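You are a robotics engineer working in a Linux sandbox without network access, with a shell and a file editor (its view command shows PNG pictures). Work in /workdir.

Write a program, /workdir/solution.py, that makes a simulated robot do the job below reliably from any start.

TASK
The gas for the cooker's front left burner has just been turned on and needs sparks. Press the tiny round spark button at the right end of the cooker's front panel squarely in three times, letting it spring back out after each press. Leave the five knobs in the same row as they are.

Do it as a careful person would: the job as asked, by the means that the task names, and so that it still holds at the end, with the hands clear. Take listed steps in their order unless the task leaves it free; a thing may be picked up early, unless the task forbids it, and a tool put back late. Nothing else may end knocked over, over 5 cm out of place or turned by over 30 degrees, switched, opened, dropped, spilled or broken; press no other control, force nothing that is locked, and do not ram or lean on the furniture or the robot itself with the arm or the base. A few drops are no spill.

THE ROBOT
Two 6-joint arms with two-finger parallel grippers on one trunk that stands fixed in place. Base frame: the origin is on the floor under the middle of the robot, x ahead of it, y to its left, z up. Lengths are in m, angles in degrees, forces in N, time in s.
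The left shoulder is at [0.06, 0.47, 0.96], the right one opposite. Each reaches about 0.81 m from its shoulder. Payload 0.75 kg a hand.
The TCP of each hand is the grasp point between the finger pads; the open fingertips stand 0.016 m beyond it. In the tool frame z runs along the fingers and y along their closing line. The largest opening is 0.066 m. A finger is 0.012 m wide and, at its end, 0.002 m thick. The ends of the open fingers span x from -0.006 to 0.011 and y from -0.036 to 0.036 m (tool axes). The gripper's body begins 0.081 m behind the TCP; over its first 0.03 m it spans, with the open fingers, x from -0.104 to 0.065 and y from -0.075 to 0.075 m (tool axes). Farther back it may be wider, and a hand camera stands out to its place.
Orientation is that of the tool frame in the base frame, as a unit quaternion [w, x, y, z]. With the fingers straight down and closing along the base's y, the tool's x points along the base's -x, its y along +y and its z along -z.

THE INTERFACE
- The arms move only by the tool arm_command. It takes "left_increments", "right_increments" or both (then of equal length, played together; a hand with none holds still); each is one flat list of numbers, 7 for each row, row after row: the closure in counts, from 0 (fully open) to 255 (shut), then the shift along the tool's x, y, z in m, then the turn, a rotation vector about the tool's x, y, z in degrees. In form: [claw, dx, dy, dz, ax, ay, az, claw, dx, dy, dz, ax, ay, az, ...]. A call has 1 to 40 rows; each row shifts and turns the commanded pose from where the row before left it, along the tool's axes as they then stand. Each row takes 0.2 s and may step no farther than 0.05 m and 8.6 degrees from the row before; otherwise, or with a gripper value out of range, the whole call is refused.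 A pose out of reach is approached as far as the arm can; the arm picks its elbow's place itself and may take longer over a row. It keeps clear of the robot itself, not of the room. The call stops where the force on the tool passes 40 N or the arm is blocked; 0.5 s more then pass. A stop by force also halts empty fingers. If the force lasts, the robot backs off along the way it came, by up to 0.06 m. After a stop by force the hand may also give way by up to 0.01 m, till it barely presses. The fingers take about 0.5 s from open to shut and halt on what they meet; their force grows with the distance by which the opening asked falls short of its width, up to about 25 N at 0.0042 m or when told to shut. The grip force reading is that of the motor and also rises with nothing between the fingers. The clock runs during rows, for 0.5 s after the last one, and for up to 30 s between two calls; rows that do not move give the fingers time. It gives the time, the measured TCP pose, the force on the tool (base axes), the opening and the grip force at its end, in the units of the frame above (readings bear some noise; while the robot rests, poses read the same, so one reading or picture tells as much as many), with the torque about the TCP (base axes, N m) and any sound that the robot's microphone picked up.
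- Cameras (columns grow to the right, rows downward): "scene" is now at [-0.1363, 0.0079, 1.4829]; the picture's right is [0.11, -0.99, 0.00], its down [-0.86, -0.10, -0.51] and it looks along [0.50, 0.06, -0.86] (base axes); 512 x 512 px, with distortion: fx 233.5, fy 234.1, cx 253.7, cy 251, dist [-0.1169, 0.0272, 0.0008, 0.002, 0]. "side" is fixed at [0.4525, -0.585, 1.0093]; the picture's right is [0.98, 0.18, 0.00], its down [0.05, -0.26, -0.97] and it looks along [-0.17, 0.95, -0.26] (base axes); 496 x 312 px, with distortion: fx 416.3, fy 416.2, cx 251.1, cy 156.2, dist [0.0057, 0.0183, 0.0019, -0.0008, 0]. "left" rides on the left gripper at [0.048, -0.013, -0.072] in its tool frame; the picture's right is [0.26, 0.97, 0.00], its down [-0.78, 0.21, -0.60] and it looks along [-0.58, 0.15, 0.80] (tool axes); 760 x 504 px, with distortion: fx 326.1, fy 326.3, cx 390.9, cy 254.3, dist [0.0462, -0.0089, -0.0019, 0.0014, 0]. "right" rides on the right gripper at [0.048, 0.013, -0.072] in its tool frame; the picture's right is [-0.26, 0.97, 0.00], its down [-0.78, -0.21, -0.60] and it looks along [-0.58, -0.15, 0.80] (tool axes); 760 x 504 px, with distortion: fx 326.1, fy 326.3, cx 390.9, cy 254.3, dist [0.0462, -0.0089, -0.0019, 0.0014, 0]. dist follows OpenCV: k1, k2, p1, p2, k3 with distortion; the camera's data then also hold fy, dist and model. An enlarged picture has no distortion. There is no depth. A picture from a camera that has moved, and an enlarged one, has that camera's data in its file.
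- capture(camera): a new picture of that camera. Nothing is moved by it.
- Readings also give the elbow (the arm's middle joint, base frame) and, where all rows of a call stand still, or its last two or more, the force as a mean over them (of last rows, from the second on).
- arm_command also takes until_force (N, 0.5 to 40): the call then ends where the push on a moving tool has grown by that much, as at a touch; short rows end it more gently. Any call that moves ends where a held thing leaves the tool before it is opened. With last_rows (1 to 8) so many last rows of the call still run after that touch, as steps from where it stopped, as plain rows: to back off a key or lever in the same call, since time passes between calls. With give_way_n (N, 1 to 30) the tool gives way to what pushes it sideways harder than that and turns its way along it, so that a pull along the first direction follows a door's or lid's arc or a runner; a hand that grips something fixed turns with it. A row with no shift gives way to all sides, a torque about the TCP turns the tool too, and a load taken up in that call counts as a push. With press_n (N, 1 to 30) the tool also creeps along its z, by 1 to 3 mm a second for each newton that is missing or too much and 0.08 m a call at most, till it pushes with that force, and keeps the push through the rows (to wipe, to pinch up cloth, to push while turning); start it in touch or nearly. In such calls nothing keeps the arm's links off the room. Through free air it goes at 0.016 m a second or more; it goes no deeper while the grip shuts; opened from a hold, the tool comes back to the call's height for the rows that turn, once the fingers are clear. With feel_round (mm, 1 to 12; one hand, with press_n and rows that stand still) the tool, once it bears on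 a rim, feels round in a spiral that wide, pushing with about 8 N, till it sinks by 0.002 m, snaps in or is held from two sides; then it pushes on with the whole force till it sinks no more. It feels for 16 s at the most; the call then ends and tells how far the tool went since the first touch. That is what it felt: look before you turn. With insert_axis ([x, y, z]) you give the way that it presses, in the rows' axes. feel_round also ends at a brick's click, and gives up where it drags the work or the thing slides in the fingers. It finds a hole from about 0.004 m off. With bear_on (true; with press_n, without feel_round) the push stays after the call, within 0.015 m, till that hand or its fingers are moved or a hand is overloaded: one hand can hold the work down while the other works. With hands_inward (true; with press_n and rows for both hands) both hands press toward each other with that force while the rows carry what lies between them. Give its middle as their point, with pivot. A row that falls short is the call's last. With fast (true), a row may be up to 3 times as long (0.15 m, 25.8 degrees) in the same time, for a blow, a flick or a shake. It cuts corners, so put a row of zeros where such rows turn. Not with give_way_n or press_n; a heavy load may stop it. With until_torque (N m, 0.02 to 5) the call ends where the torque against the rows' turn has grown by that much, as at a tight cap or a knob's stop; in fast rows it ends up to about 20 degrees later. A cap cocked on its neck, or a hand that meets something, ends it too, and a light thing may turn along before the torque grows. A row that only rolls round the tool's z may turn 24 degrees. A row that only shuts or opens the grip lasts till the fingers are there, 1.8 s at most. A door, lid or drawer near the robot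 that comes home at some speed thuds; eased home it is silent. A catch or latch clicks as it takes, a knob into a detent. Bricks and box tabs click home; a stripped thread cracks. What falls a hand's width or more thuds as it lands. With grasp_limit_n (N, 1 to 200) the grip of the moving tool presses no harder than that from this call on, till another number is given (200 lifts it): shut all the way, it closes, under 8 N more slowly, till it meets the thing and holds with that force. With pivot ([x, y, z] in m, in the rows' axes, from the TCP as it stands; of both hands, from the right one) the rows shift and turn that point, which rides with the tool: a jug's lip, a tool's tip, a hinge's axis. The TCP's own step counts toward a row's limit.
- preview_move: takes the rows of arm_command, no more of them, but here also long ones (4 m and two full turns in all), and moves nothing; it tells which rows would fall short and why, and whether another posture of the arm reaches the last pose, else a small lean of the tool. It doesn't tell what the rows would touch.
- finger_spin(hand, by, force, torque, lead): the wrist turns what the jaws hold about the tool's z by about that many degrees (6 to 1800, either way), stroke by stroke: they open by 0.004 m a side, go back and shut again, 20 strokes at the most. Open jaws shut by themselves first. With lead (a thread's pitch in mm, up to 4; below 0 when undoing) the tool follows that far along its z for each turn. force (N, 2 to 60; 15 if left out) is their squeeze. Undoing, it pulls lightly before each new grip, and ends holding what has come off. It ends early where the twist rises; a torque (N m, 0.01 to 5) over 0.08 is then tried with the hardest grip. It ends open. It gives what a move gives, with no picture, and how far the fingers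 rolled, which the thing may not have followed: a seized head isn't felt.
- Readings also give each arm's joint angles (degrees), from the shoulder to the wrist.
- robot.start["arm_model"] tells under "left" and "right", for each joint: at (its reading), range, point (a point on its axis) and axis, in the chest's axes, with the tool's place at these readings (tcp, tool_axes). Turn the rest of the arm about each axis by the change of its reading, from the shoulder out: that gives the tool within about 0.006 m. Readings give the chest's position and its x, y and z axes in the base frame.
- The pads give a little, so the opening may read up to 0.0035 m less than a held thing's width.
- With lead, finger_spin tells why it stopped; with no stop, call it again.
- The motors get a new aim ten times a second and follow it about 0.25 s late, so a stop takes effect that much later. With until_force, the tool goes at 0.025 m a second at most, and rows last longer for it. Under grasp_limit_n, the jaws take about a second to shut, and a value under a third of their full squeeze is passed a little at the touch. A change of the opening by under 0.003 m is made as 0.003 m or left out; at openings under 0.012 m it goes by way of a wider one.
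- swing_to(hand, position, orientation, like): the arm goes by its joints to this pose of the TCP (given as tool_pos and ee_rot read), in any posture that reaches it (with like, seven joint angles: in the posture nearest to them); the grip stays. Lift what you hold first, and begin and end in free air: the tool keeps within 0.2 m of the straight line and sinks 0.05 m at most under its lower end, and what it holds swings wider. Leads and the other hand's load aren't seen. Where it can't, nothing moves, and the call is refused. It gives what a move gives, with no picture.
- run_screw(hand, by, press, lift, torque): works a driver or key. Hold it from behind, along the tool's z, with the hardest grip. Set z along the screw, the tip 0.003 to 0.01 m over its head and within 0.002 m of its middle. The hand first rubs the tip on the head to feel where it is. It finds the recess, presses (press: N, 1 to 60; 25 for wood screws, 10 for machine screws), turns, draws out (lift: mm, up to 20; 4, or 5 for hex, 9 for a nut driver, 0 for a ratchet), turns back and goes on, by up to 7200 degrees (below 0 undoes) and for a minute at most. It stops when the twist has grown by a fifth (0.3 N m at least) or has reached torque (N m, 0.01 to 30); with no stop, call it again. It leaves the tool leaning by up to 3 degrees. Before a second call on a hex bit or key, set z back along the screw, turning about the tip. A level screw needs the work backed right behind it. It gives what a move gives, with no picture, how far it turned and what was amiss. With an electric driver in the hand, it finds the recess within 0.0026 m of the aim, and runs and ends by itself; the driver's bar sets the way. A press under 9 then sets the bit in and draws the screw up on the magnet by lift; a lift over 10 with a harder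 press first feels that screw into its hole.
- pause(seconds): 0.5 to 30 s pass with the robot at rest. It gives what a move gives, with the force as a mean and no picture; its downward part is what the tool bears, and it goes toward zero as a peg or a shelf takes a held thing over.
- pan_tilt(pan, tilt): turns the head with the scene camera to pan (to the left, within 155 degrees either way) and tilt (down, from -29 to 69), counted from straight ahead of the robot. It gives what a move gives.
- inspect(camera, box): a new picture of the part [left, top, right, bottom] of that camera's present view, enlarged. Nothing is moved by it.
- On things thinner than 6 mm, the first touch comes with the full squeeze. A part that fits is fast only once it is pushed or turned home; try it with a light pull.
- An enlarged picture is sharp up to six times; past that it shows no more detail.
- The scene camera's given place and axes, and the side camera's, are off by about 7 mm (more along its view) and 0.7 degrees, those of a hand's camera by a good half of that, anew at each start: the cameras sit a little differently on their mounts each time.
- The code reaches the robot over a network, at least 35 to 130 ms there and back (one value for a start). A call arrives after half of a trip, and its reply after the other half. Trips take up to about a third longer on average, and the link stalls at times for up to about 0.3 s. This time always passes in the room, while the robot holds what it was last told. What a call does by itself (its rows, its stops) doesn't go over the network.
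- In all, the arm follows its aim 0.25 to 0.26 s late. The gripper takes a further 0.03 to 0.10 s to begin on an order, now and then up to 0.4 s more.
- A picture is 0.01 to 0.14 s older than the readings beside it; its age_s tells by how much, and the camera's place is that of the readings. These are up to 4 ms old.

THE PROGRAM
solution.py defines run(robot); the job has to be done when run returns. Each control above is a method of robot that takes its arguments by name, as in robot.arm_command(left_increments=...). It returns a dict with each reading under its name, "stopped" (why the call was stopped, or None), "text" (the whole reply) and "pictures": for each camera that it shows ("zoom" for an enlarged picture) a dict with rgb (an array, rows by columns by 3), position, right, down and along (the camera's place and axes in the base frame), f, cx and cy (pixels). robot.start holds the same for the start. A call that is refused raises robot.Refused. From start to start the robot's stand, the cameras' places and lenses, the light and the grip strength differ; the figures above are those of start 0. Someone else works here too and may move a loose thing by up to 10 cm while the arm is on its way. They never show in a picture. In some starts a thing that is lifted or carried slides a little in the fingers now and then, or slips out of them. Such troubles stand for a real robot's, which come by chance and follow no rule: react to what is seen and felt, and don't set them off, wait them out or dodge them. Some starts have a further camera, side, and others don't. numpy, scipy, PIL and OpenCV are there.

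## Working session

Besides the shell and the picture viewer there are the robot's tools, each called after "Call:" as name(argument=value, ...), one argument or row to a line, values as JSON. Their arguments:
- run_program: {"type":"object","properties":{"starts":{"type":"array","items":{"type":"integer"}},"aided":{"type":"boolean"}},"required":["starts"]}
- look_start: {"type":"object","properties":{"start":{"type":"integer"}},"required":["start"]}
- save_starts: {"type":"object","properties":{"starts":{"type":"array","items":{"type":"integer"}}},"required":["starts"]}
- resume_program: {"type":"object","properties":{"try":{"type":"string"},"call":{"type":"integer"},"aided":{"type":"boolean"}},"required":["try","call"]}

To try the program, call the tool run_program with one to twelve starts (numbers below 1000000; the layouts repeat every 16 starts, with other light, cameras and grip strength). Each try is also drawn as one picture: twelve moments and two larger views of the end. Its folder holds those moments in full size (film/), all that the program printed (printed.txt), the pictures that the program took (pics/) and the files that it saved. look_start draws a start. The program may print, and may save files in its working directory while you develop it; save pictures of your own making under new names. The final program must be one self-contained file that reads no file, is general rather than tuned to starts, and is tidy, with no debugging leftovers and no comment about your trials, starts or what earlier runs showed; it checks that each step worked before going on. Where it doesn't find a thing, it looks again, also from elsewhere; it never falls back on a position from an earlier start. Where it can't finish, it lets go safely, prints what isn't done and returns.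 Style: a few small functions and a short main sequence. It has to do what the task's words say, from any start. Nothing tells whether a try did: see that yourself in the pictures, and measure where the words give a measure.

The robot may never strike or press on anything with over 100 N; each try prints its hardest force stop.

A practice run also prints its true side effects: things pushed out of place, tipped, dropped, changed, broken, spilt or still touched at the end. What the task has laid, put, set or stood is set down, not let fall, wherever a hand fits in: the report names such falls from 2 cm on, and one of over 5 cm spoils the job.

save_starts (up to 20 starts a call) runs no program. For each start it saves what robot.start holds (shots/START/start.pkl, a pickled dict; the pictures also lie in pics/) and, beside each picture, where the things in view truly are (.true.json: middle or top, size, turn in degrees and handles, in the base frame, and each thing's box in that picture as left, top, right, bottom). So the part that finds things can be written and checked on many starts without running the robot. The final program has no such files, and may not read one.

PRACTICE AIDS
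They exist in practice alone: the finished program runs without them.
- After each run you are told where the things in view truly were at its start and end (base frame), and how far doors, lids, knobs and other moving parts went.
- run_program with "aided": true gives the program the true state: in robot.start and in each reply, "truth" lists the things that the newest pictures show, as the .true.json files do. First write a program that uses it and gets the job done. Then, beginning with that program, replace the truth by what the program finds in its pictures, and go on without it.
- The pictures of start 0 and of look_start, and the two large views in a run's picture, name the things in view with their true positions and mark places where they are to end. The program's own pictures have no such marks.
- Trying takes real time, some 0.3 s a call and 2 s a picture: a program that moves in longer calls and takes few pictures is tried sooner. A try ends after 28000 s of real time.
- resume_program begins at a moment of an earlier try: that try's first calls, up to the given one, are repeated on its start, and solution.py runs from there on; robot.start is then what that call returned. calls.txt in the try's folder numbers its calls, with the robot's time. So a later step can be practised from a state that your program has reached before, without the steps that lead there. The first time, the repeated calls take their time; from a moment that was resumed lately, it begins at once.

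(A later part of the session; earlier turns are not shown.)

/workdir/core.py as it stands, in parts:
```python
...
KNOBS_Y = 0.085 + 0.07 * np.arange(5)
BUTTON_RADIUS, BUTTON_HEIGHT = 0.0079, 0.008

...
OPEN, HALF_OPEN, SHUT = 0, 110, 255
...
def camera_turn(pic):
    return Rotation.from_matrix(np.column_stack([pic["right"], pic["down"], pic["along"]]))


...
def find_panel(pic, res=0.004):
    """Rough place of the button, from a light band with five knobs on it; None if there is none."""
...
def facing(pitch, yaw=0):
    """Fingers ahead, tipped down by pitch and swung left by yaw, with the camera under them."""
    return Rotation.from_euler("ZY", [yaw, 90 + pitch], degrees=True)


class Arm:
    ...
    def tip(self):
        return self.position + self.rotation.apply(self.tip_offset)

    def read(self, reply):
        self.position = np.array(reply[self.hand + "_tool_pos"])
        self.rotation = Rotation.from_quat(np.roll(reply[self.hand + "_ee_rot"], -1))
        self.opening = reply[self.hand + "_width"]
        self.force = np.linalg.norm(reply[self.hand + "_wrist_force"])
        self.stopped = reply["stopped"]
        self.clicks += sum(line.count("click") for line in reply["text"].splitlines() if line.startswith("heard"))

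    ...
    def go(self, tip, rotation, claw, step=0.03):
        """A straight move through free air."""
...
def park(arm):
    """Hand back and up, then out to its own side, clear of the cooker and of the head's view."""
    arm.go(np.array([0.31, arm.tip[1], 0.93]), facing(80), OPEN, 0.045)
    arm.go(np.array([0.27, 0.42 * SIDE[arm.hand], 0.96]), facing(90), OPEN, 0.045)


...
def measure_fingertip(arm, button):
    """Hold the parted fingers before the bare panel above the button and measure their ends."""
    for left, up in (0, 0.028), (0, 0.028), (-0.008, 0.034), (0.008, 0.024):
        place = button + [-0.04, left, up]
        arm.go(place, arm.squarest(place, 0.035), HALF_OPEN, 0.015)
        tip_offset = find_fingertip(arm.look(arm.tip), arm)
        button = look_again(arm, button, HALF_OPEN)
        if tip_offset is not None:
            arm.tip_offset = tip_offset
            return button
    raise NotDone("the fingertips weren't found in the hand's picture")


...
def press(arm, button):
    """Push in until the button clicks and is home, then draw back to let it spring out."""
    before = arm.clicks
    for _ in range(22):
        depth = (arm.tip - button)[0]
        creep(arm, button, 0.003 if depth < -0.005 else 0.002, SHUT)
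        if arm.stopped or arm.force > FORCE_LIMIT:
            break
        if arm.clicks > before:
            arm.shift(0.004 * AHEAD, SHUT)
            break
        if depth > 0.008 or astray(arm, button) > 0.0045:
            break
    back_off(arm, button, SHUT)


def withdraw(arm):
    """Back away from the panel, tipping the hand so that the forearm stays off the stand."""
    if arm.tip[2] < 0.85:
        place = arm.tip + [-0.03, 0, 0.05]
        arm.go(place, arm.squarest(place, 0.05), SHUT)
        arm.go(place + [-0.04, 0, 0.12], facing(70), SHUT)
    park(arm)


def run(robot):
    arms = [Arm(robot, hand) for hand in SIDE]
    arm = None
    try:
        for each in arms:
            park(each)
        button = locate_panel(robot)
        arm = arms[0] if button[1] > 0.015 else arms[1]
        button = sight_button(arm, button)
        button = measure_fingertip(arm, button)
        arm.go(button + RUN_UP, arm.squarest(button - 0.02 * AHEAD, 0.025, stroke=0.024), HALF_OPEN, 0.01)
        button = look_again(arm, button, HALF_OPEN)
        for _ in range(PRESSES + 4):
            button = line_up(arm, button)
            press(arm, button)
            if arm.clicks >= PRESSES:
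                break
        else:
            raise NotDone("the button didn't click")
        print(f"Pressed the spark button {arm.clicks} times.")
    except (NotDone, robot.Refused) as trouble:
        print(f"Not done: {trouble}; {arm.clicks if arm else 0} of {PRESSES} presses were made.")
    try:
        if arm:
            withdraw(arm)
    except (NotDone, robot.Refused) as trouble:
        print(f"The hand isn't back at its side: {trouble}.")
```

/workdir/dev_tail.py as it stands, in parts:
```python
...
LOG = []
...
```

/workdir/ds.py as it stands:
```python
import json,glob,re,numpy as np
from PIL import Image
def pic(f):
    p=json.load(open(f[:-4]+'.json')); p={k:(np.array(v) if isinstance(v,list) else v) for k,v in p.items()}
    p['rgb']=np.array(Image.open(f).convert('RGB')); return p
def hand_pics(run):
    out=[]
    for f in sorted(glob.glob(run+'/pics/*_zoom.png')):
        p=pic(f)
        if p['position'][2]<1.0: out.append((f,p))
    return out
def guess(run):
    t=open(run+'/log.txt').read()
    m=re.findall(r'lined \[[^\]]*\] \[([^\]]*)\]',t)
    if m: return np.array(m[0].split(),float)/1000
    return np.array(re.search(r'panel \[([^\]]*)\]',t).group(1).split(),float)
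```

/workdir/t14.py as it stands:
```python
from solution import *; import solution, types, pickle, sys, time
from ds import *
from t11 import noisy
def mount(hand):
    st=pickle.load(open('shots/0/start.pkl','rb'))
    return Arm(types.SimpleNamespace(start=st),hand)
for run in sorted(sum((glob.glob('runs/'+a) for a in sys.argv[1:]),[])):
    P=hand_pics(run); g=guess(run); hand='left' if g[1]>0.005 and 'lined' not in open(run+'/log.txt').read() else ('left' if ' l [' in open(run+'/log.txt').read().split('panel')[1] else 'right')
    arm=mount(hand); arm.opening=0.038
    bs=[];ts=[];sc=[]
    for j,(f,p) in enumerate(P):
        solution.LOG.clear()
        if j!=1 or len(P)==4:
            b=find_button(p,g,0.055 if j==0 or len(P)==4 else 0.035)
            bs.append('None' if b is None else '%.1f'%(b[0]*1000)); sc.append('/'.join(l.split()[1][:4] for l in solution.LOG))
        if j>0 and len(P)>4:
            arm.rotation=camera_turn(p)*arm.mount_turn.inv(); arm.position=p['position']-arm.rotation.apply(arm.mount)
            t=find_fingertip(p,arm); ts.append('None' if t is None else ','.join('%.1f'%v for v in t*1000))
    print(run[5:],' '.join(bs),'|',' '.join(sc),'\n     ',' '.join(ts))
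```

View /workdir/pics/a.png

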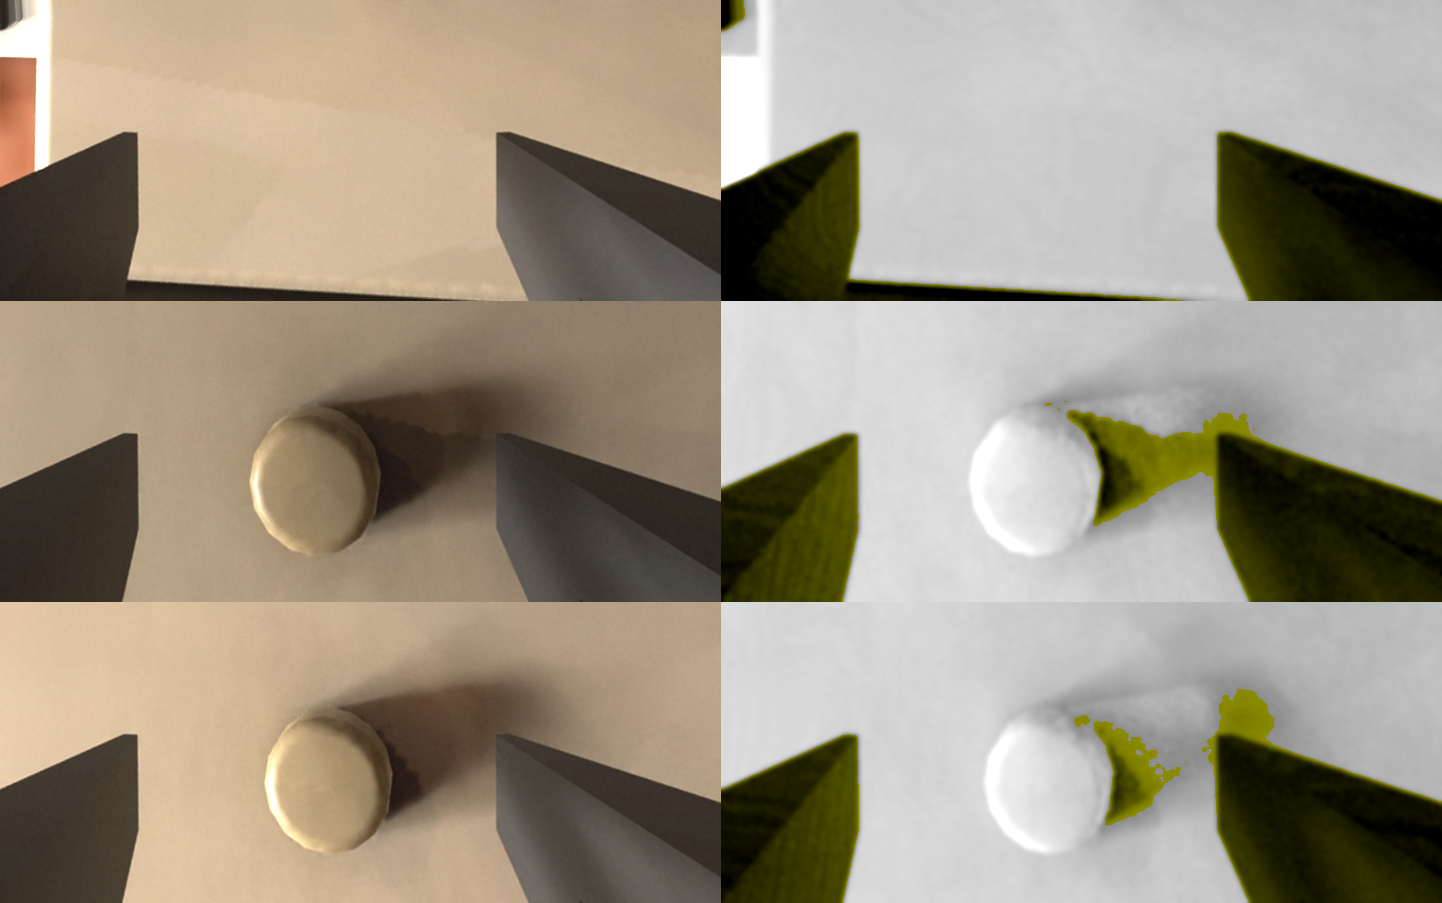

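```bash
cd /workdir && python - <<'E'
s=open('core.py').read()
a=s.index('def withdraw'); b=s.index('def run(')
s=s[:a]+'''def withdraw(arm):
    """Back and up from the panel, tipping the hand so that the forearm stays off the stand."""
    if arm.tip[2] < 0.85:
        arm.go(arm.tip + [-0.09, 0, 0.16], facing(65), SHUT)
    park(arm)


'''+s[b:]
s=s.replace("(0, 0.028), (0, 0.028), (-0.008, 0.034), (0.008, 0.024)","(0.004, 0.028), (0.004, 0.028), (0.012, 0.032), (0, 0.022)")
open('core.py','w').write(s)
E
cat core.py dev_tail.py > solution.py
cat > stats.py <<'E'
import sys,re,glob,numpy as np
for run in sorted(sum((glob.glob('runs/'+a) for a in sys.argv[1:]),[]),key=lambda r:int(r.split('start')[1])):
    L=open(run+'/log.txt').read().split('\n')
    out=[];cur=None;odd=[];wx=[];q=[]
    for l in L:
        if l.startswith('PRESS'): cur=[];out.append(cur)
        m=re.match(r'\s*([\d.]+) ([lr]) \[([^\]]*)\] F \[([^\]]*)\] q (\S+) tilt (\S+) wx (\S+) w (\S+) ?(\[[-\d.e]+\])? ?(.*)',l)
        if not m: continue
        p=np.array(m[3].split(),float);F=np.linalg.norm(np.array(m[4].split(','),float));now=float(m[9][1:-1])*1000 if m[9] else 0
        q.append(float(m[5]))
        if float(m[6])<30: wx.append(float(m[7]))
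        e=m[10].replace("['heard: click']",'').strip()
        if e: odd.append((m[1],e))
        if cur is not None: cur.append((p,F,now,'click' in m[10],float(m[6])))
        elif now>0.05: odd.append((m[1],'early touch'))
    o=''
    for c in out:
        k=[i for i,r in enumerate(c) if r[3]]
        if not k: o+=' | NOCLICK max now %.1f'%max(r[2] for r in c); continue
        k=k[0]; touch=[r for r in c[:k+1] if r[0][0]>c[k][0][0]-3.2]
        o+=' | x%+.1f lat%.1f F%.0f/%.0f now%.1f'%(c[k][0][0]-2.5,max(np.hypot(*r[0][1:]) for r in touch),c[k][1],c[k+1][1],max(r[2] for r in c)); tilt=c[k][4]
    t='\n'.join(L); f=lambda n,i=1:[float(l.split()[i]) for l in L if l.strip().startswith(n)]
    pan=[l.split(']')[1].split() for l in L if l.startswith('panel')]
    print(run.split('start')[1],m and '' or '',o,'| t%.0f q%.1f wx%.3f'%(tilt,max(q),min(wx)) if out else '','disc%.2f rim%.2f'%(min(f('disc') or [0]),min(f('rim') or [0])),'pan',*['/'.join(p) for p in pan],'tips',t.count('corner')//2,'lined',t.count('lined'),odd or '')
E
python stats.py '007_*'
```

```text
4   | x-3.9 lat0.8 F20/27 now4.0 | x-1.5 lat1.6 F21/32 now4.0 | x-2.5 lat1.3 F20/29 now4.0 | t15 q68.7 wx0.263 disc0.00 rim0.59 pan 0.891/0.671 tips 1 lined 3 
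5   | x+0.3 lat1.1 F23/29 now4.0 | x-0.5 lat1.5 F24/29 now4.0 | x-1.7 lat1.8 F13/31 now4.0 | t17 q68.4 wx0.251 disc0.00 rim0.65 pan 0.876/0.682 tips 1 lined 3 
6   | x+0.5 lat1.2 F15/28 now4.0 | x-0.6 lat1.3 F20/24 now4.0 | x-0.6 lat0.6 F19/25 now4.0 | t14 q68.2 wx0.234 disc0.00 rim0.66 pan 0.913/0.678 tips 1 lined 3 
7   | x-1.2 lat1.3 F16/32 now4.0 | x-1.5 lat1.4 F20/26 now4.0 | x-0.1 lat0.5 F22/31 now4.0 | t16 q68.1 wx0.265 disc0.00 rim0.65 pan 0.876/0.723 tips 1 lined 3 
9   | x-1.8 lat2.1 F10/26 now4.0 | x-0.3 lat2.8 F18/29 now4.0 | x-1.3 lat0.9 F22/23 now4.0 | t22 q68.1 wx0.230 disc0.00 rim0.51 pan 0.897/0.677 tips 1 lined 3 
10    disc0.00 rim0.27 pan 0.903/0.622 tips 0 lined 0 
```

Call:
run_program(
  starts=[10,8,11,12,13,14,15,17],
  aided=true,
)

```text
start 10: the program ran to its end; ended at 59 s after 60 calls; force stops 0; side effects: none; picture: runs/008_start10/film.png
truly, at the start (base frame, m): spark button middle [0.479, 0.042, 0.715], slid to -0.0 (shut 0.0, open 0.004); oven knob middle [0.473, 0.267, 0.715], turned to 0.0 degrees (shut 0.0, open 190.0); left back burner knob middle [0.473, 0.337, 0.715], turned to 0.0 degrees (shut 0.0, open 160.0); right back burner knob middle [0.473, 0.197, 0.715], turned to 0.0 degrees (shut 0.0, open 160.0); kettle middle [0.619, 0.349, 0.94], turned 125.0 degrees; left front burner knob middle [0.473, 0.407, 0.715], turned to 90.0 degrees (shut 0.0, open 160.0); right front burner knob middle [0.473, 0.127, 0.715], turned to 0.0 degrees (shut 0.0, open 160.0); pasta pot middle [0.785, 0.132, 0.908], turned 135.0 degrees; colander middle [0.785, 0.132, 0.965], turned 0.0 degrees; oven door middle [0.489, 0.237, 0.444], turned to 0.0 degrees (shut 0.0, open 88.0)
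truly, at the end (base frame, m): spark button middle [0.479, 0.042, 0.715], slid to -0.0 (shut 0.0, open 0.004); left front burner knob middle [0.473, 0.407, 0.715], turned to 90.0 degrees (shut 0.0, open 160.0); left back burner knob middle [0.473, 0.337, 0.715], turned to 0.0 degrees (shut 0.0, open 160.0); kettle lid middle [0.61, 0.362, 0.955], turned 0.0 degrees; kettle middle [0.619, 0.349, 0.94], turned 125.0 degrees; oven knob middle [0.473, 0.267, 0.715], turned to 0.0 degrees (shut 0.0, open 190.0); printed tea towel middle [0.614, -0.45, 0.831], its own corners [[0.514, -0.608, 0.831], [0.522, -0.607, 0.833], [0.497, -0.31, 0.833], [0.497, -0.311, 0.831]], 52% lying open; right back burner knob middle [0.473, 0.197, 0.715], turned to 0.0 degrees (shut 0.0, open 160.0); right front burner knob middle [0.473, 0.127, 0.715], turned to 0.0 degrees (shut 0.0, open 160.0)
truly, parts that move: spark button slides from 0 (shut) to 4 (open) mm: -0 at the start, -0 to 4 on the way, -0 at the end; oven knob turns from 0 (shut) to 190 (open) degrees: 0 at the start, 0 to 0 on the way, 0 at the end; left back burner knob turns from 0 (shut) to 160 (open) degrees: 0 at the start, 0 to 0 on the way, 0 at the end; right back burner knob turns from 0 (shut) to 160 (open) degrees: 0 at the start, 0 to 0 on the way, 0 at the end; left front burner knob turns from 0 (shut) to 160 (open) degrees: 90 at the start, 90 to 90 on the way, 90 at the end; right front burner knob turns from 0 (shut) to 160 (open) degrees: 0 at the start, 0 to 0 on the way, 0 at the end; oven door turns from 0 (shut) to 88 (open) degrees: 0 at the start, 0 to 0 on the way, 0 at the end
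Pressed the spark button 3 times.

start 8: the program ran to its end; ended at 61 s after 66 calls; force stops 0; side effects: none; picture: runs/008_start8/film.png
truly, at the start (base frame, m): spark button middle [0.529, 0.042, 0.715], slid to -0.0 (shut 0.0, open 0.004); oven knob middle [0.523, 0.267, 0.715], turned to 0.0 degrees (shut 0.0, open 190.0); right back burner knob middle [0.523, 0.197, 0.715], turned to 0.0 degrees (shut 0.0, open 160.0); left back burner knob middle [0.523, 0.337, 0.715], turned to 0.0 degrees (shut 0.0, open 160.0); right front burner knob middle [0.523, 0.127, 0.715], turned to 0.0 degrees (shut 0.0, open 160.0); left front burner knob middle [0.523, 0.407, 0.715], turned to 90.0 degrees (shut 0.0, open 160.0); kettle middle [0.669, 0.349, 0.94], turned 125.0 degrees; kettle lid middle [0.66, 0.362, 0.955], turned 0.0 degrees; printed tea towel middle [0.664, -0.45, 0.831], its own corners [[0.564, -0.608, 0.831], [0.572, -0.607, 0.833], [0.547, -0.31, 0.833], [0.547, -0.311, 0.831]], 52% lying open; oven door middle [0.539, 0.237, 0.444], turned to 0.0 degrees (shut 0.0, open 88.0)
truly, at the end (base frame, m): spark button middle [0.529, 0.042, 0.715], slid to -0.0 (shut 0.0, open 0.004); left front burner knob middle [0.523, 0.407, 0.715], turned to 90.0 degrees (shut 0.0, open 160.0); left back burner knob middle [0.523, 0.337, 0.715], turned to 0.0 degrees (shut 0.0, open 160.0); kettle lid middle [0.66, 0.362, 0.955], turned 0.0 degrees; oven knob middle [0.523, 0.267, 0.715], turned to 0.0 degrees (shut 0.0, open 190.0); kettle middle [0.669, 0.349, 0.94], turned 125.0 degrees; printed tea towel middle [0.664, -0.45, 0.831], its own corners [[0.564, -0.608, 0.831], [0.572, -0.607, 0.833], [0.547, -0.31, 0.833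], [0.547, -0.311, 0.831]], 52% lying open; right back burner knob middle [0.523, 0.197, 0.715], turned to 0.0 degrees (shut 0.0, open 160.0)
truly, parts that move: spark button slides from 0 (shut) to 4 (open) mm: -0 at the start, -0 to 4 on the way, -0 at the end; oven knob turns from 0 (shut) to 190 (open) degrees: 0 at the start, 0 to 0 on the way, 0 at the end; right back burner knob turns from 0 (shut) to 160 (open) degrees: 0 at the start, 0 to 0 on the way, 0 at the end; left back burner knob turns from 0 (shut) to 160 (open) degrees: 0 at the start, 0 to 0 on the way, 0 at the end; right front burner knob turns from 0 (shut) to 160 (open) degrees: 0 at the start, 0 to 0 on the way, 0 at the end; left front burner knob turns from 0 (shut) to 160 (open) degrees: 90 at the start, 90 to 90 on the way, 90 at the end; oven door turns from 0 (shut) to 88 (open) degrees: 0 at the start, 0 to 0 on the way, 0 at the end
Pressed the spark button 3 times.

start 11: the program ran to its end; ended at 61 s after 65 calls; force stops 0; side effects: none; picture: runs/008_start11/film.png
truly, at the start (base frame, m): spark button middle [0.529, -0.058, 0.715], slid to -0.0 (shut 0.0, open 0.004); right back burner knob middle [0.523, 0.097, 0.715], turned to 0.0 degrees (shut 0.0, open 160.0); oven knob middle [0.523, 0.167, 0.715], turned to 0.0 degrees (shut 0.0, open 190.0); right front burner knob middle [0.523, 0.027, 0.715], turned to 0.0 degrees (shut 0.0, open 160.0); left back burner knob middle [0.523, 0.237, 0.715], turned to 0.0 degrees (shut 0.0, open 160.0); left front burner knob middle [0.523, 0.307, 0.715], turned to 90.0 degrees (shut 0.0, open 160.0); kettle middle [0.669, 0.249, 0.94], turned 125.0 degrees; kettle lid middle [0.66, 0.262, 0.955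], turned 0.0 degrees; pasta pot middle [0.835, 0.032, 0.908], turned 135.0 degrees; printed tea towel middle [0.664, -0.55, 0.831], its own corners [[0.564, -0.708, 0.831], [0.572, -0.707, 0.833], [0.547, -0.41, 0.833], [0.547, -0.411, 0.831]], 52% lying open; colander middle [0.835, 0.032, 0.965], turned 0.0 degrees; oven door middle [0.539, 0.137, 0.444], turned to 0.0 degrees (shut 0.0, open 88.0)
truly, at the end (base frame, m): spark button middle [0.529, -0.058, 0.715], slid to -0.0 (shut 0.0, open 0.004); left front burner knob middle [0.523, 0.307, 0.715], turned to 90.0 degrees (shut 0.0, open 160.0); left back burner knob middle [0.523, 0.237, 0.715], turned to 0.0 degrees (shut 0.0, open 160.0); kettle lid middle [0.66, 0.262, 0.955], turned 0.0 degrees; kettle middle [0.669, 0.249, 0.94], turned 125.0 degrees; printed tea towel middle [0.664, -0.55, 0.831], its own corners [[0.564, -0.708, 0.831], [0.572, -0.707, 0.833], [0.547, -0.41, 0.833], [0.547, -0.411, 0.831]], 52% lying open; oven knob middle [0.523, 0.167, 0.715], turned to 0.0 degrees (shut 0.0, open 190.0)
truly, parts that move: spark button slides from 0 (shut) to 4 (open) mm: -0 at the start, -0 to 4 on the way, -0 at the end; right back burner knob turns from 0 (shut) to 160 (open) degrees: 0 at the start, 0 to 0 on the way, 0 at the end; oven knob turns from 0 (shut) to 190 (open) degrees: 0 at the start, 0 to 0 on the way, 0 at the end; right front burner knob turns from 0 (shut) to 160 (open) degrees: 0 at the start, 0 to 0 on the way, 0 at the end; left back burner knob turns from 0 (shut) to 160 (open) degrees: 0 at the start, 0 to 0 on the way, 0 at the end; left front burner knob turns from 0 (shut) to 160 (open) degrees: 90 at the start, 90 to 90 on the way, 90 at the end; oven door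 turns from 0 (shut) to 88 (open) degrees: 0 at the start, 0 to 0 on the way, 0 at the end
Pressed the spark button 3 times.

start 12: the program ran to its end; ended at 59 s after 65 calls; force stops 0; side effects: none; picture: runs/008_start12/film.png
truly, at the start (base frame, m): spark button middle [0.479, 0.042, 0.715], slid to -0.0 (shut 0.0, open 0.004); right back burner knob middle [0.473, 0.197, 0.715], turned to 0.0 degrees (shut 0.0, open 160.0); oven knob middle [0.473, 0.267, 0.715], turned to 0.0 degrees (shut 0.0, open 190.0); right front burner knob middle [0.473, 0.127, 0.715], turned to 0.0 degrees (shut 0.0, open 160.0); left back burner knob middle [0.473, 0.337, 0.715], turned to 0.0 degrees (shut 0.0, open 160.0); kettle middle [0.619, 0.349, 0.94], turned 125.0 degrees; kettle lid middle [0.61, 0.362, 0.955], turned 0.0 degrees; left front burner knob middle [0.473, 0.407, 0.715], turned to 90.0 degrees (shut 0.0, open 160.0); pasta pot middle [0.785, 0.132, 0.908], turned 135.0 degrees; printed tea towel middle [0.614, -0.45, 0.831], its own corners [[0.514, -0.608, 0.831], [0.522, -0.607, 0.833], [0.497, -0.31, 0.833], [0.497, -0.311, 0.831]], 52% lying open; colander middle [0.785, 0.132, 0.965], turned 0.0 degrees
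truly, at the end (base frame, m): spark button middle [0.479, 0.042, 0.715], slid to -0.0 (shut 0.0, open 0.004); left front burner knob middle [0.473, 0.407, 0.715], turned to 90.0 degrees (shut 0.0, open 160.0); left back burner knob middle [0.473, 0.337, 0.715], turned to 0.0 degrees (shut 0.0, open 160.0); kettle lid middle [0.61, 0.362, 0.955], turned 0.0 degrees; kettle middle [0.619, 0.349, 0.94], turned 125.0 degrees; oven knob middle [0.473, 0.267, 0.715], turned to 0.0 degrees (shut 0.0, open 190.0); printed tea towel middle [0.614, -0.45, 0.831], its own corners [[0.514, -0.608, 0.831], [0.522, -0.607, 0.833], [0.497, -0.31, 0.833], [0.497, -0.311, 0.831]], 52% lying open; right back burner knob middle [0.473, 0.197, 0.715], turned to 0.0 degrees (shut 0.0, open 160.0); right front burner knob middle [0.473, 0.127, 0.715], turned to 0.0 degrees (shut 0.0, open 160.0)
truly, parts that move: spark button slides from 0 (shut) to 4 (open) mm: -0 at the start, -0 to 4 on the way, -0 at the end; right back burner knob turns from 0 (shut) to 160 (open) degrees: 0 at the start, 0 to 0 on the way, 0 at the end; oven knob turns from 0 (shut) to 190 (open) degrees: 0 at the start, 0 to 0 on the way, 0 at the end; right front burner knob turns from 0 (shut) to 160 (open) degrees: 0 at the start, 0 to 0 on the way, 0 at the end; left back burner knob turns from 0 (shut) to 160 (open) degrees: 0 at the start, 0 to 0 on the way, 0 at the end; left front burner knob turns from 0 (shut) to 160 (open) degrees: 90 at the start, 90 to 90 on the way, 90 at the end; oven door turns from 0 (shut) to 88 (open) degrees: 0 at the start, 0 to 0 on the way, 0 at the end
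Pressed the spark button 3 times.

start 13: the program ran to its end; ended at 63 s after 64 calls; force stops 0; side effects: none; picture: runs/008_start13/film.png
truly, at the start (base frame, m): spark button middle [0.529, -0.058, 0.715], slid to -0.0 (shut 0.0, open 0.004); printed tea towel middle [0.664, -0.55, 0.831], its own corners [[0.564, -0.708, 0.831], [0.572, -0.707, 0.833], [0.547, -0.41, 0.833], [0.547, -0.411, 0.831]], 52% lying open; right front burner knob middle [0.523, 0.027, 0.715], turned to 0.0 degrees (shut 0.0, open 160.0); right back burner knob middle [0.523, 0.097, 0.715], turned to 0.0 degrees (shut 0.0, open 160.0); oven knob middle [0.523, 0.167, 0.715], turned to 0.0 degrees (shut 0.0, open 190.0); left back burner knob middle [0.523, 0.237, 0.715], turned to 0.0 degrees (shut 0.0, open 160.0); left front burner knob middle [0.523, 0.307, 0.715], turned to 90.0 degrees (shut 0.0, open 160.0); kettle lid middle [0.66, 0.262, 0.955], turned 0.0 degrees; kettle middle [0.669, 0.249, 0.94], turned 125.0 degrees
truly, at the end (base frame, m): spark button middle [0.529, -0.058, 0.715], slid to -0.0 (shut 0.0, open 0.004); left front burner knob middle [0.523, 0.307, 0.715], turned to 90.0 degrees (shut 0.0, open 160.0); left back burner knob middle [0.523, 0.237, 0.715], turned to 0.0 degrees (shut 0.0, open 160.0); kettle lid middle [0.66, 0.262, 0.955], turned 0.0 degrees; kettle middle [0.669, 0.249, 0.94], turned 125.0 degrees; printed tea towel middle [0.664, -0.55, 0.831], its own corners [[0.564, -0.708, 0.831], [0.572, -0.707, 0.833], [0.547, -0.41, 0.833], [0.547, -0.411, 0.831]], 52% lying open; oven knob middle [0.523, 0.167, 0.715], turned to 0.0 degrees (shut 0.0, open 190.0)
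truly, parts that move: spark button slides from 0 (shut) to 4 (open) mm: -0 at the start, -0 to 4 on the way, -0 at the end; right front burner knob turns from 0 (shut) to 160 (open) degrees: 0 at the start, 0 to 0 on the way, 0 at the end; right back burner knob turns from 0 (shut) to 160 (open) degrees: 0 at the start, 0 to 0 on the way, 0 at the end; oven knob turns from 0 (shut) to 190 (open) degrees: 0 at the start, 0 to 0 on the way, 0 at the end; left back burner knob turns from 0 (shut) to 160 (open) degrees: 0 at the start, 0 to 0 on the way, 0 at the end; left front burner knob turns from 0 (shut) to 160 (open) degrees: 90 at the start, 90 to 90 on the way, 90 at the end; oven door turns from 0 (shut) to 88 (open) degrees: 0 at the start, 0 to 0 on the way, 0 at the end
Pressed the spark button 3 times.

start 14: the program ran to its end; ended at 60 s after 64 calls; force stops 0; side effects: none; picture: runs/008_start14/film.png
truly, at the start (base frame, m): spark button middle [0.529, -0.058, 0.715], slid to -0.0 (shut 0.0, open 0.004); oven knob middle [0.523, 0.167, 0.715], turned to 0.0 degrees (shut 0.0, open 190.0); left back burner knob middle [0.523, 0.237, 0.715], turned to 0.0 degrees (shut 0.0, open 160.0); right back burner knob middle [0.523, 0.097, 0.715], turned to 0.0 degrees (shut 0.0, open 160.0); left front burner knob middle [0.523, 0.307, 0.715], turned to 90.0 degrees (shut 0.0, open 160.0); right front burner knob middle [0.523, 0.027, 0.715], turned to 0.0 degrees (shut 0.0, open 160.0); kettle middle [0.669, 0.249, 0.94], turned 125.0 degrees; kettle lid middle [0.66, 0.262, 0.955], turned 0.0 degrees; printed tea towel middle [0.664, -0.55, 0.831], its own corners [[0.564, -0.708, 0.831], [0.572, -0.707, 0.833], [0.547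, -0.41, 0.833], [0.547, -0.411, 0.831]], 52% lying open; pasta pot middle [0.835, 0.032, 0.908], turned 135.0 degrees; colander middle [0.835, 0.032, 0.965], turned 0.0 degrees; oven door middle [0.539, 0.137, 0.444], turned to 0.0 degrees (shut 0.0, open 88.0)
truly, at the end (base frame, m): spark button middle [0.529, -0.058, 0.715], slid to -0.0 (shut 0.0, open 0.004); left front burner knob middle [0.523, 0.307, 0.715], turned to 90.0 degrees (shut 0.0, open 160.0); left back burner knob middle [0.523, 0.237, 0.715], turned to 0.0 degrees (shut 0.0, open 160.0); printed tea towel middle [0.664, -0.55, 0.831], its own corners [[0.564, -0.708, 0.831], [0.572, -0.707, 0.833], [0.547, -0.41, 0.833], [0.547, -0.411, 0.831]], 52% lying open; kettle lid middle [0.66, 0.262, 0.955], turned 0.0 degrees; kettle middle [0.669, 0.249, 0.94], turned 125.0 degrees; oven knob middle [0.523, 0.167, 0.715], turned to 0.0 degrees (shut 0.0, open 190.0)
truly, parts that move: spark button slides from 0 (shut) to 4 (open) mm: -0 at the start, -0 to 4 on the way, -0 at the end; oven knob turns from 0 (shut) to 190 (open) degrees: 0 at the start, 0 to 0 on the way, 0 at the end; left back burner knob turns from 0 (shut) to 160 (open) degrees: 0 at the start, 0 to 0 on the way, 0 at the end; right back burner knob turns from 0 (shut) to 160 (open) degrees: 0 at the start, 0 to 0 on the way, 0 at the end; left front burner knob turns from 0 (shut) to 160 (open) degrees: 90 at the start, 90 to 90 on the way, 90 at the end; right front burner knob turns from 0 (shut) to 160 (open) degrees: 0 at the start, 0 to 0 on the way, 0 at the end; oven door turns from 0 (shut) to 88 (open) degrees: 0 at the start, 0 to 0 on the way, 0 at the end
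Pressed the spark button 3 times.

start 15: the program ran to its end; ended at 64 s after 68 calls; force stops 0; side effects: none; picture: runs/008_start15/film.png
truly, at the start (base frame, m): spark button middle [0.529, -0.058, 0.715], slid to -0.0 (shut 0.0, open 0.004); right back burner knob middle [0.523, 0.097, 0.715], turned to 0.0 degrees (shut 0.0, open 160.0); oven knob middle [0.523, 0.167, 0.715], turned to 0.0 degrees (shut 0.0, open 190.0); right front burner knob middle [0.523, 0.027, 0.715], turned to 0.0 degrees (shut 0.0, open 160.0); left back burner knob middle [0.523, 0.237, 0.715], turned to 0.0 degrees (shut 0.0, open 160.0); left front burner knob middle [0.523, 0.307, 0.715], turned to 90.0 degrees (shut 0.0, open 160.0); kettle middle [0.669, 0.249, 0.94], turned 125.0 degrees; kettle lid middle [0.66, 0.262, 0.955], turned 0.0 degrees; printed tea towel middle [0.664, -0.55, 0.831], its own corners [[0.564, -0.708, 0.831], [0.572, -0.707, 0.833], [0.547, -0.41, 0.833], [0.547, -0.411, 0.831]], 52% lying open
truly, at the end (base frame, m): spark button middle [0.529, -0.058, 0.715], slid to -0.0 (shut 0.0, open 0.004); left front burner knob middle [0.523, 0.307, 0.715], turned to 90.0 degrees (shut 0.0, open 160.0); left back burner knob middle [0.523, 0.237, 0.715], turned to 0.0 degrees (shut 0.0, open 160.0); kettle lid middle [0.66, 0.262, 0.955], turned 0.0 degrees; kettle middle [0.669, 0.249, 0.94], turned 125.0 degrees; printed tea towel middle [0.664, -0.55, 0.831], its own corners [[0.564, -0.708, 0.831], [0.572, -0.707, 0.833], [0.547, -0.41, 0.833], [0.547, -0.411, 0.831]], 52% lying open; oven knob middle [0.523, 0.167, 0.715], turned to 0.0 degrees (shut 0.0, open 190.0)
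truly, parts that move: spark button slides from 0 (shut) to 4 (open) mm: -0 at the start, -0 to 4 on the way, -0 at the end; right back burner knob turns from 0 (shut) to 160 (open) degrees: 0 at the start, 0 to 0 on the way, 0 at the end; oven knob turns from 0 (shut) to 190 (open) degrees: 0 at the start, 0 to 0 on the way, 0 at the end; right front burner knob turns from 0 (shut) to 160 (open) degrees: 0 at the start, 0 to 0 on the way, 0 at the end; left back burner knob turns from 0 (shut) to 160 (open) degrees: 0 at the start, 0 to 0 on the way, 0 at the end; left front burner knob turns from 0 (shut) to 160 (open) degrees: 90 at the start, 90 to 90 on the way, 90 at the end; oven door turns from 0 (shut) to 88 (open) degrees: 0 at the start, 0 to 0 on the way, 0 at the end
Pressed the spark button 3 times.

start 17: the program ran to its end; ended at 62 s after 66 calls; force stops 0; side effects: none; picture: runs/008_start17/film.png
truly, at the start (base frame, m): spark button middle [0.479, -0.008, 0.715], slid to -0.0 (shut 0.0, open 0.004); kettle lid middle [0.61, 0.312, 0.955], turned 0.0 degrees; kettle middle [0.619, 0.299, 0.94], turned 125.0 degrees; oven knob middle [0.473, 0.217, 0.715], turned to 0.0 degrees (shut 0.0, open 190.0); right back burner knob middle [0.473, 0.147, 0.715], turned to 0.0 degrees (shut 0.0, open 160.0); left back burner knob middle [0.473, 0.287, 0.715], turned to 0.0 degrees (shut 0.0, open 160.0); right front burner knob middle [0.473, 0.077, 0.715], turned to 0.0 degrees (shut 0.0, open 160.0); left front burner knob middle [0.473, 0.357, 0.715], turned to 90.0 degrees (shut 0.0, open 160.0); colander middle [0.785, 0.082, 0.965], turned 0.0 degrees; pasta pot middle [0.785, 0.082, 0.908], turned 135.0 degrees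; printed tea towel middle [0.614, -0.5, 0.831], its own corners [[0.514, -0.658, 0.831], [0.522, -0.657, 0.833], [0.497, -0.36, 0.833], [0.497, -0.361, 0.831]], 52% lying open
truly, at the end (base frame, m): spark button middle [0.479, -0.008, 0.715], slid to -0.0 (shut 0.0, open 0.004); left front burner knob middle [0.473, 0.357, 0.715], turned to 90.0 degrees (shut 0.0, open 160.0); left back burner knob middle [0.473, 0.287, 0.715], turned to 0.0 degrees (shut 0.0, open 160.0); kettle lid middle [0.61, 0.312, 0.955], turned 0.0 degrees; kettle middle [0.619, 0.299, 0.94], turned 125.0 degrees; printed tea towel middle [0.614, -0.5, 0.831], its own corners [[0.514, -0.658, 0.831], [0.522, -0.657, 0.833], [0.497, -0.36, 0.833], [0.497, -0.361, 0.831]], 52% lying open; oven knob middle [0.473, 0.217, 0.715], turned to 0.0 degrees (shut 0.0, open 190.0); right back burner knob middle [0.473, 0.147, 0.715], turned to 0.0 degrees (shut 0.0, open 160.0)
truly, parts that move: spark button slides from 0 (shut) to 4 (open) mm: -0 at the start, -0 to 4 on the way, -0 at the end; oven knob turns from 0 (shut) to 190 (open) degrees: 0 at the start, 0 to 0 on the way, 0 at the end; right back burner knob turns from 0 (shut) to 160 (open) degrees: 0 at the start, 0 to 0 on the way, 0 at the end; left back burner knob turns from 0 (shut) to 160 (open) degrees: 0 at the start, 0 to 0 on the way, 0 at the end; right front burner knob turns from 0 (shut) to 160 (open) degrees: 0 at the start, 0 to 0 on the way, 0 at the end; left front burner knob turns from 0 (shut) to 160 (open) degrees: 90 at the start, 90 to 90 on the way, 90 at the end; oven door turns from 0 (shut) to 88 (open) degrees: 0 at the start, 0 to 0 on the way, 0 at the end
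Pressed the spark button 3 times.
```

```bash
cd /workdir && python stats.py '008_*'; python - <<'E'
import sys; sys.argv=sys.argv[:1]
from t14 import *
import re
T=[]
for run in sorted(glob.glob('runs/008_*')):
    t=open(run+'/log.txt').read()
    P=hand_pics(run); p=P[-1][1]
    T.append(cv2.resize(np.clip(p['rgb']*1.6,0,255).astype(np.uint8),None,fx=0.5,fy=0.5,interpolation=cv2.INTER_AREA))
Image.fromarray(np.vstack([np.hstack(T[:4]),np.hstack(T[4:])])).save('pics/a.png')
E
```

```text
8   | x-1.4 lat1.3 F18/25 now4.0 | x-0.6 lat0.9 F18/27 now4.0 | x+0.7 lat1.0 F19/24 now4.0 | t16 q68.4 wx0.263 disc0.92 rim0.64 pan 0.884/0.668 tips 1 lined 3 
10   | x-2.6 lat0.9 F20/25 now4.0 | x-3.1 lat0.9 F21/24 now4.0 | x-3.0 lat1.0 F20/24 now4.0 | t14 q67.8 wx0.244 disc0.91 rim0.36 pan 0.913/0.637 tips 1 lined 3 
11   | x-1.3 lat1.4 F17/26 now4.0 | x-0.3 lat1.5 F20/30 now4.0 | x-0.8 lat1.1 F20/31 now4.0 | t13 q68.5 wx0.263 disc0.89 rim0.69 pan 0.86/0.764 tips 1 lined 3 
12   | x-1.7 lat1.3 F20/24 now4.0 | x-1.4 lat1.2 F13/27 now4.0 | x-1.7 lat1.0 F19/23 now4.0 | t12 q69.6 wx0.241 disc0.88 rim0.59 pan 0.882/0.717 tips 1 lined 3 
13   | x-1.5 lat1.2 F24/32 now4.0 | x-2.3 lat1.3 F23/31 now4.0 | x-1.9 lat2.1 F10/27 now4.0 | t18 q68.0 wx0.262 disc0.92 rim0.67 pan 0.788/0.729 tips 1 lined 3 
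14   | x-1.9 lat1.0 F21/32 now4.0 | x-2.3 lat1.4 F20/26 now4.0 | x-1.1 lat1.1 F22/29 now4.0 | t17 q67.7 wx0.257 disc0.89 rim0.60 pan 0.8/0.742 tips 1 lined 3 
15   | x-1.8 lat1.7 F25/36 now4.0 | x-2.4 lat1.3 F24/31 now4.0 | x-2.6 lat1.5 F15/34 now4.0 | t17 q68.1 wx0.262 disc0.90 rim0.57 pan 0.845/0.699 tips 1 lined 3 
17   | x-1.2 lat1.1 F21/28 now4.0 | x-1.6 lat1.7 F10/24 now4.0 | x-1.1 lat1.1 F22/28 now4.0 | t18 q68.5 wx0.249 disc0.93 rim0.64 pan 0.894/0.679 tips 1 lined 3 
```

View /workdir/pics/a.png

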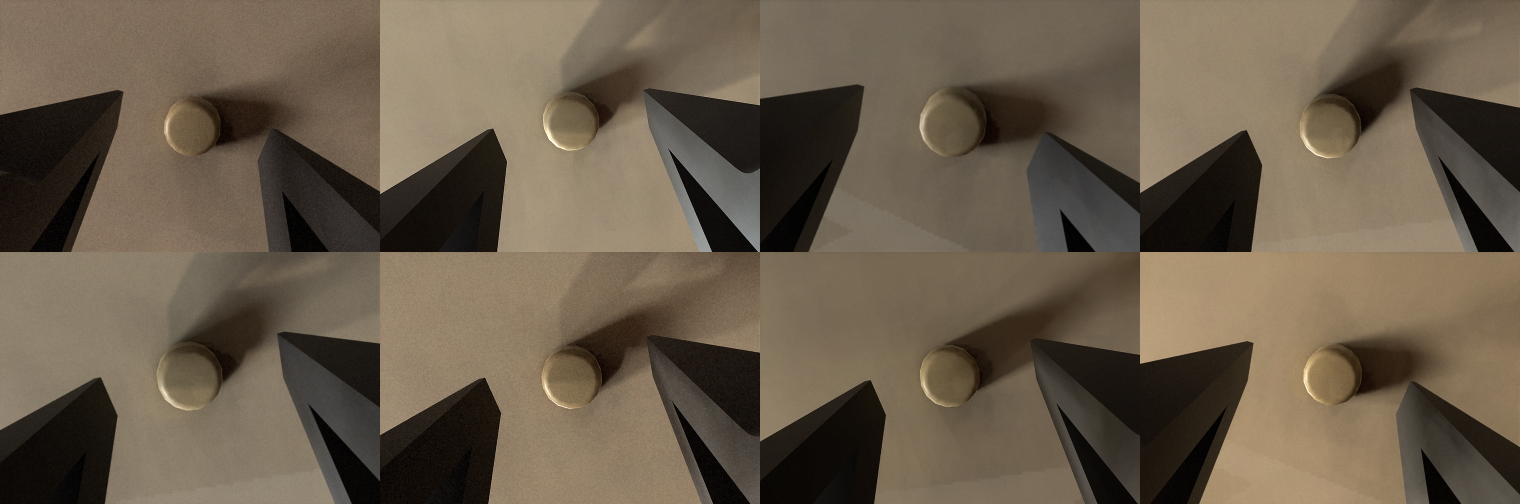

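```bash
cd /workdir && sed -i 's/BUTTON_RADIUS, BUTTON_HEIGHT = 0.0079/BUTTON_RADIUS, BUTTON_HEIGHT = 0.0078/; s/arm.shift(0.004 \* AHEAD, SHUT)/arm.shift(0.0035 * AHEAD, SHUT)/' core.py && cat core.py dev_tail.py > solution.py && cat > t16.py <<'E'
from solution import *; import solution; from ds import *
T=[]
for run in sorted(glob.glob('runs/008_*')):
    p=pic(sorted(glob.glob(run+'/pics/*_zoom.png'))[0]); b=find_panel(p); a=solution.LOG.pop()
    c=b+np.array([[0,-0.08,0.08],[0,0.47,0.08],[0,0.47,-0.07],[0,-0.08,-0.07]])
    s=(c-p['position'])@camera_turn(p).as_matrix(); px=(s[:,:2]/s[:,2:]*p['f']+[p['cx'],p['cy']]).astype(np.int32)
    T.append(cv2.resize(cv2.polylines(p['rgb'].copy(),[px],True,(0,255,0)),(400,400),interpolation=cv2.INTER_AREA))
    q=dict(p); q['rgb']=cv2.fillPoly(p['rgb'].copy(),[px],(35,30,28)); find_panel(q)
    print(run[5:],a,'| hidden',solution.LOG.pop())
Image.fromarray(np.vstack([np.hstack(T[:4]),np.hstack(T[4:])])).save('pics/a.png')
E
python t16.py; for s in 8 12 13 17; do ls runs/008_start$s/pics | grep -c side; done; grep -n "click" runs/008_start13/log.txt | cut -c1-30;  grep -n "click" runs/008_start12/log.txt | cut -c1-30; sed -n '25,32p' runs/008_start13/calls.txt | cut -c1-100;  sed -n '25,32p' runs/008_start12/calls.txt | cut -c1-100; cat runs/008_start1[23]/pics/000_side.json
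```

```text
008_start10 panel [0.468 0.043 0.721] 0.913 0.637 | hidden panel [0.784 0.334 0.355] 0.72 -0.08
008_start11 panel [ 0.52  -0.066  0.728] 0.86 0.764 | hidden panel [ 0.524 -0.066  0.571] 0.686 -0.337
008_start12 panel [0.472 0.044 0.7  ] 0.882 0.717 | hidden panel [0.468 0.043 0.557] 0.689 -0.132
008_start13 panel [ 0.528 -0.061  0.72 ] 0.788 0.729 | hidden panel [ 0.528 -0.061  0.572] 0.773 -0.109
008_start14 panel [ 0.52  -0.052  0.714] 0.8 0.742 | hidden panel [ 0.524 -0.051  0.561] 0.703 -0.169
008_start15 panel [ 0.524 -0.053  0.727] 0.845 0.699 | hidden panel [ 0.528 -0.048  0.574] 0.737 -0.206
008_start17 panel [ 0.476 -0.005  0.717] 0.894 0.679 | hidden panel [0.764 0.234 0.389] 0.74 -0.081
008_start8 panel [0.52  0.045 0.724] 0.884 0.668 | hidden panel [0.516 0.045 0.581] 0.773 -0.162
2
2
2
2
37: 29.3 r [1.  1.1 0.1] F [-1
55: 41.7 r [ 0.2  1.3 -0.3] F 
73: 54.1 r [ 0.6  1.9 -0.6] F 
37: 27.1 l [ 0.8 -0.7 -0.8] F 
56: 39.4 l [ 1.1 -0.9 -0.4] F 
74: 50.7 l [ 0.8 -0.9 -0.5] F 
25 26.7 s arm_command
26 27.6 s arm_command
27 28.4 s arm_command
28 29.3 s arm_command
29 30.1 s arm_command
30 31.0 s arm_command
31 31.8 s arm_command
32 32.8 s arm_command
25 24.7 s arm_command
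26 25.5 s arm_command
27 26.3 s arm_command
28 27.1 s arm_command
29 27.8 s arm_command
30 28.6 s arm_command
31 29.4 s arm_command
32 30.7 s arm_command
{"position": [-0.1761, 0.4774, 1.0505], "right": [-0.6537, -0.7568, 0.0], "down": [-0.2083, 0.18, -0.9614], "along": [0.7275, -0.6284, -0.2753], "f": 416.3, "cx": 251.1, "cy": 156.2, "fy": 416.2, "dist": [0.0057, 0.0183, 0.0019, -0.0008, 0], "model": "radial", "age_s": 0.073}{"position": [0.2542, 0.503, 1.1236], "right": [-0.9925, -0.1219, 0.0], "down": [-0.0515, 0.4192, -0.9064], "along": [0.1105, -0.8997, -0.4224], "f": 416.3, "cx": 251.1, "cy": 156.2, "fy": 416.2, "dist": [0.0057, 0.0183, 0.0019, -0.0008, 0], "model": "radial", "age_s": 0.053}
```

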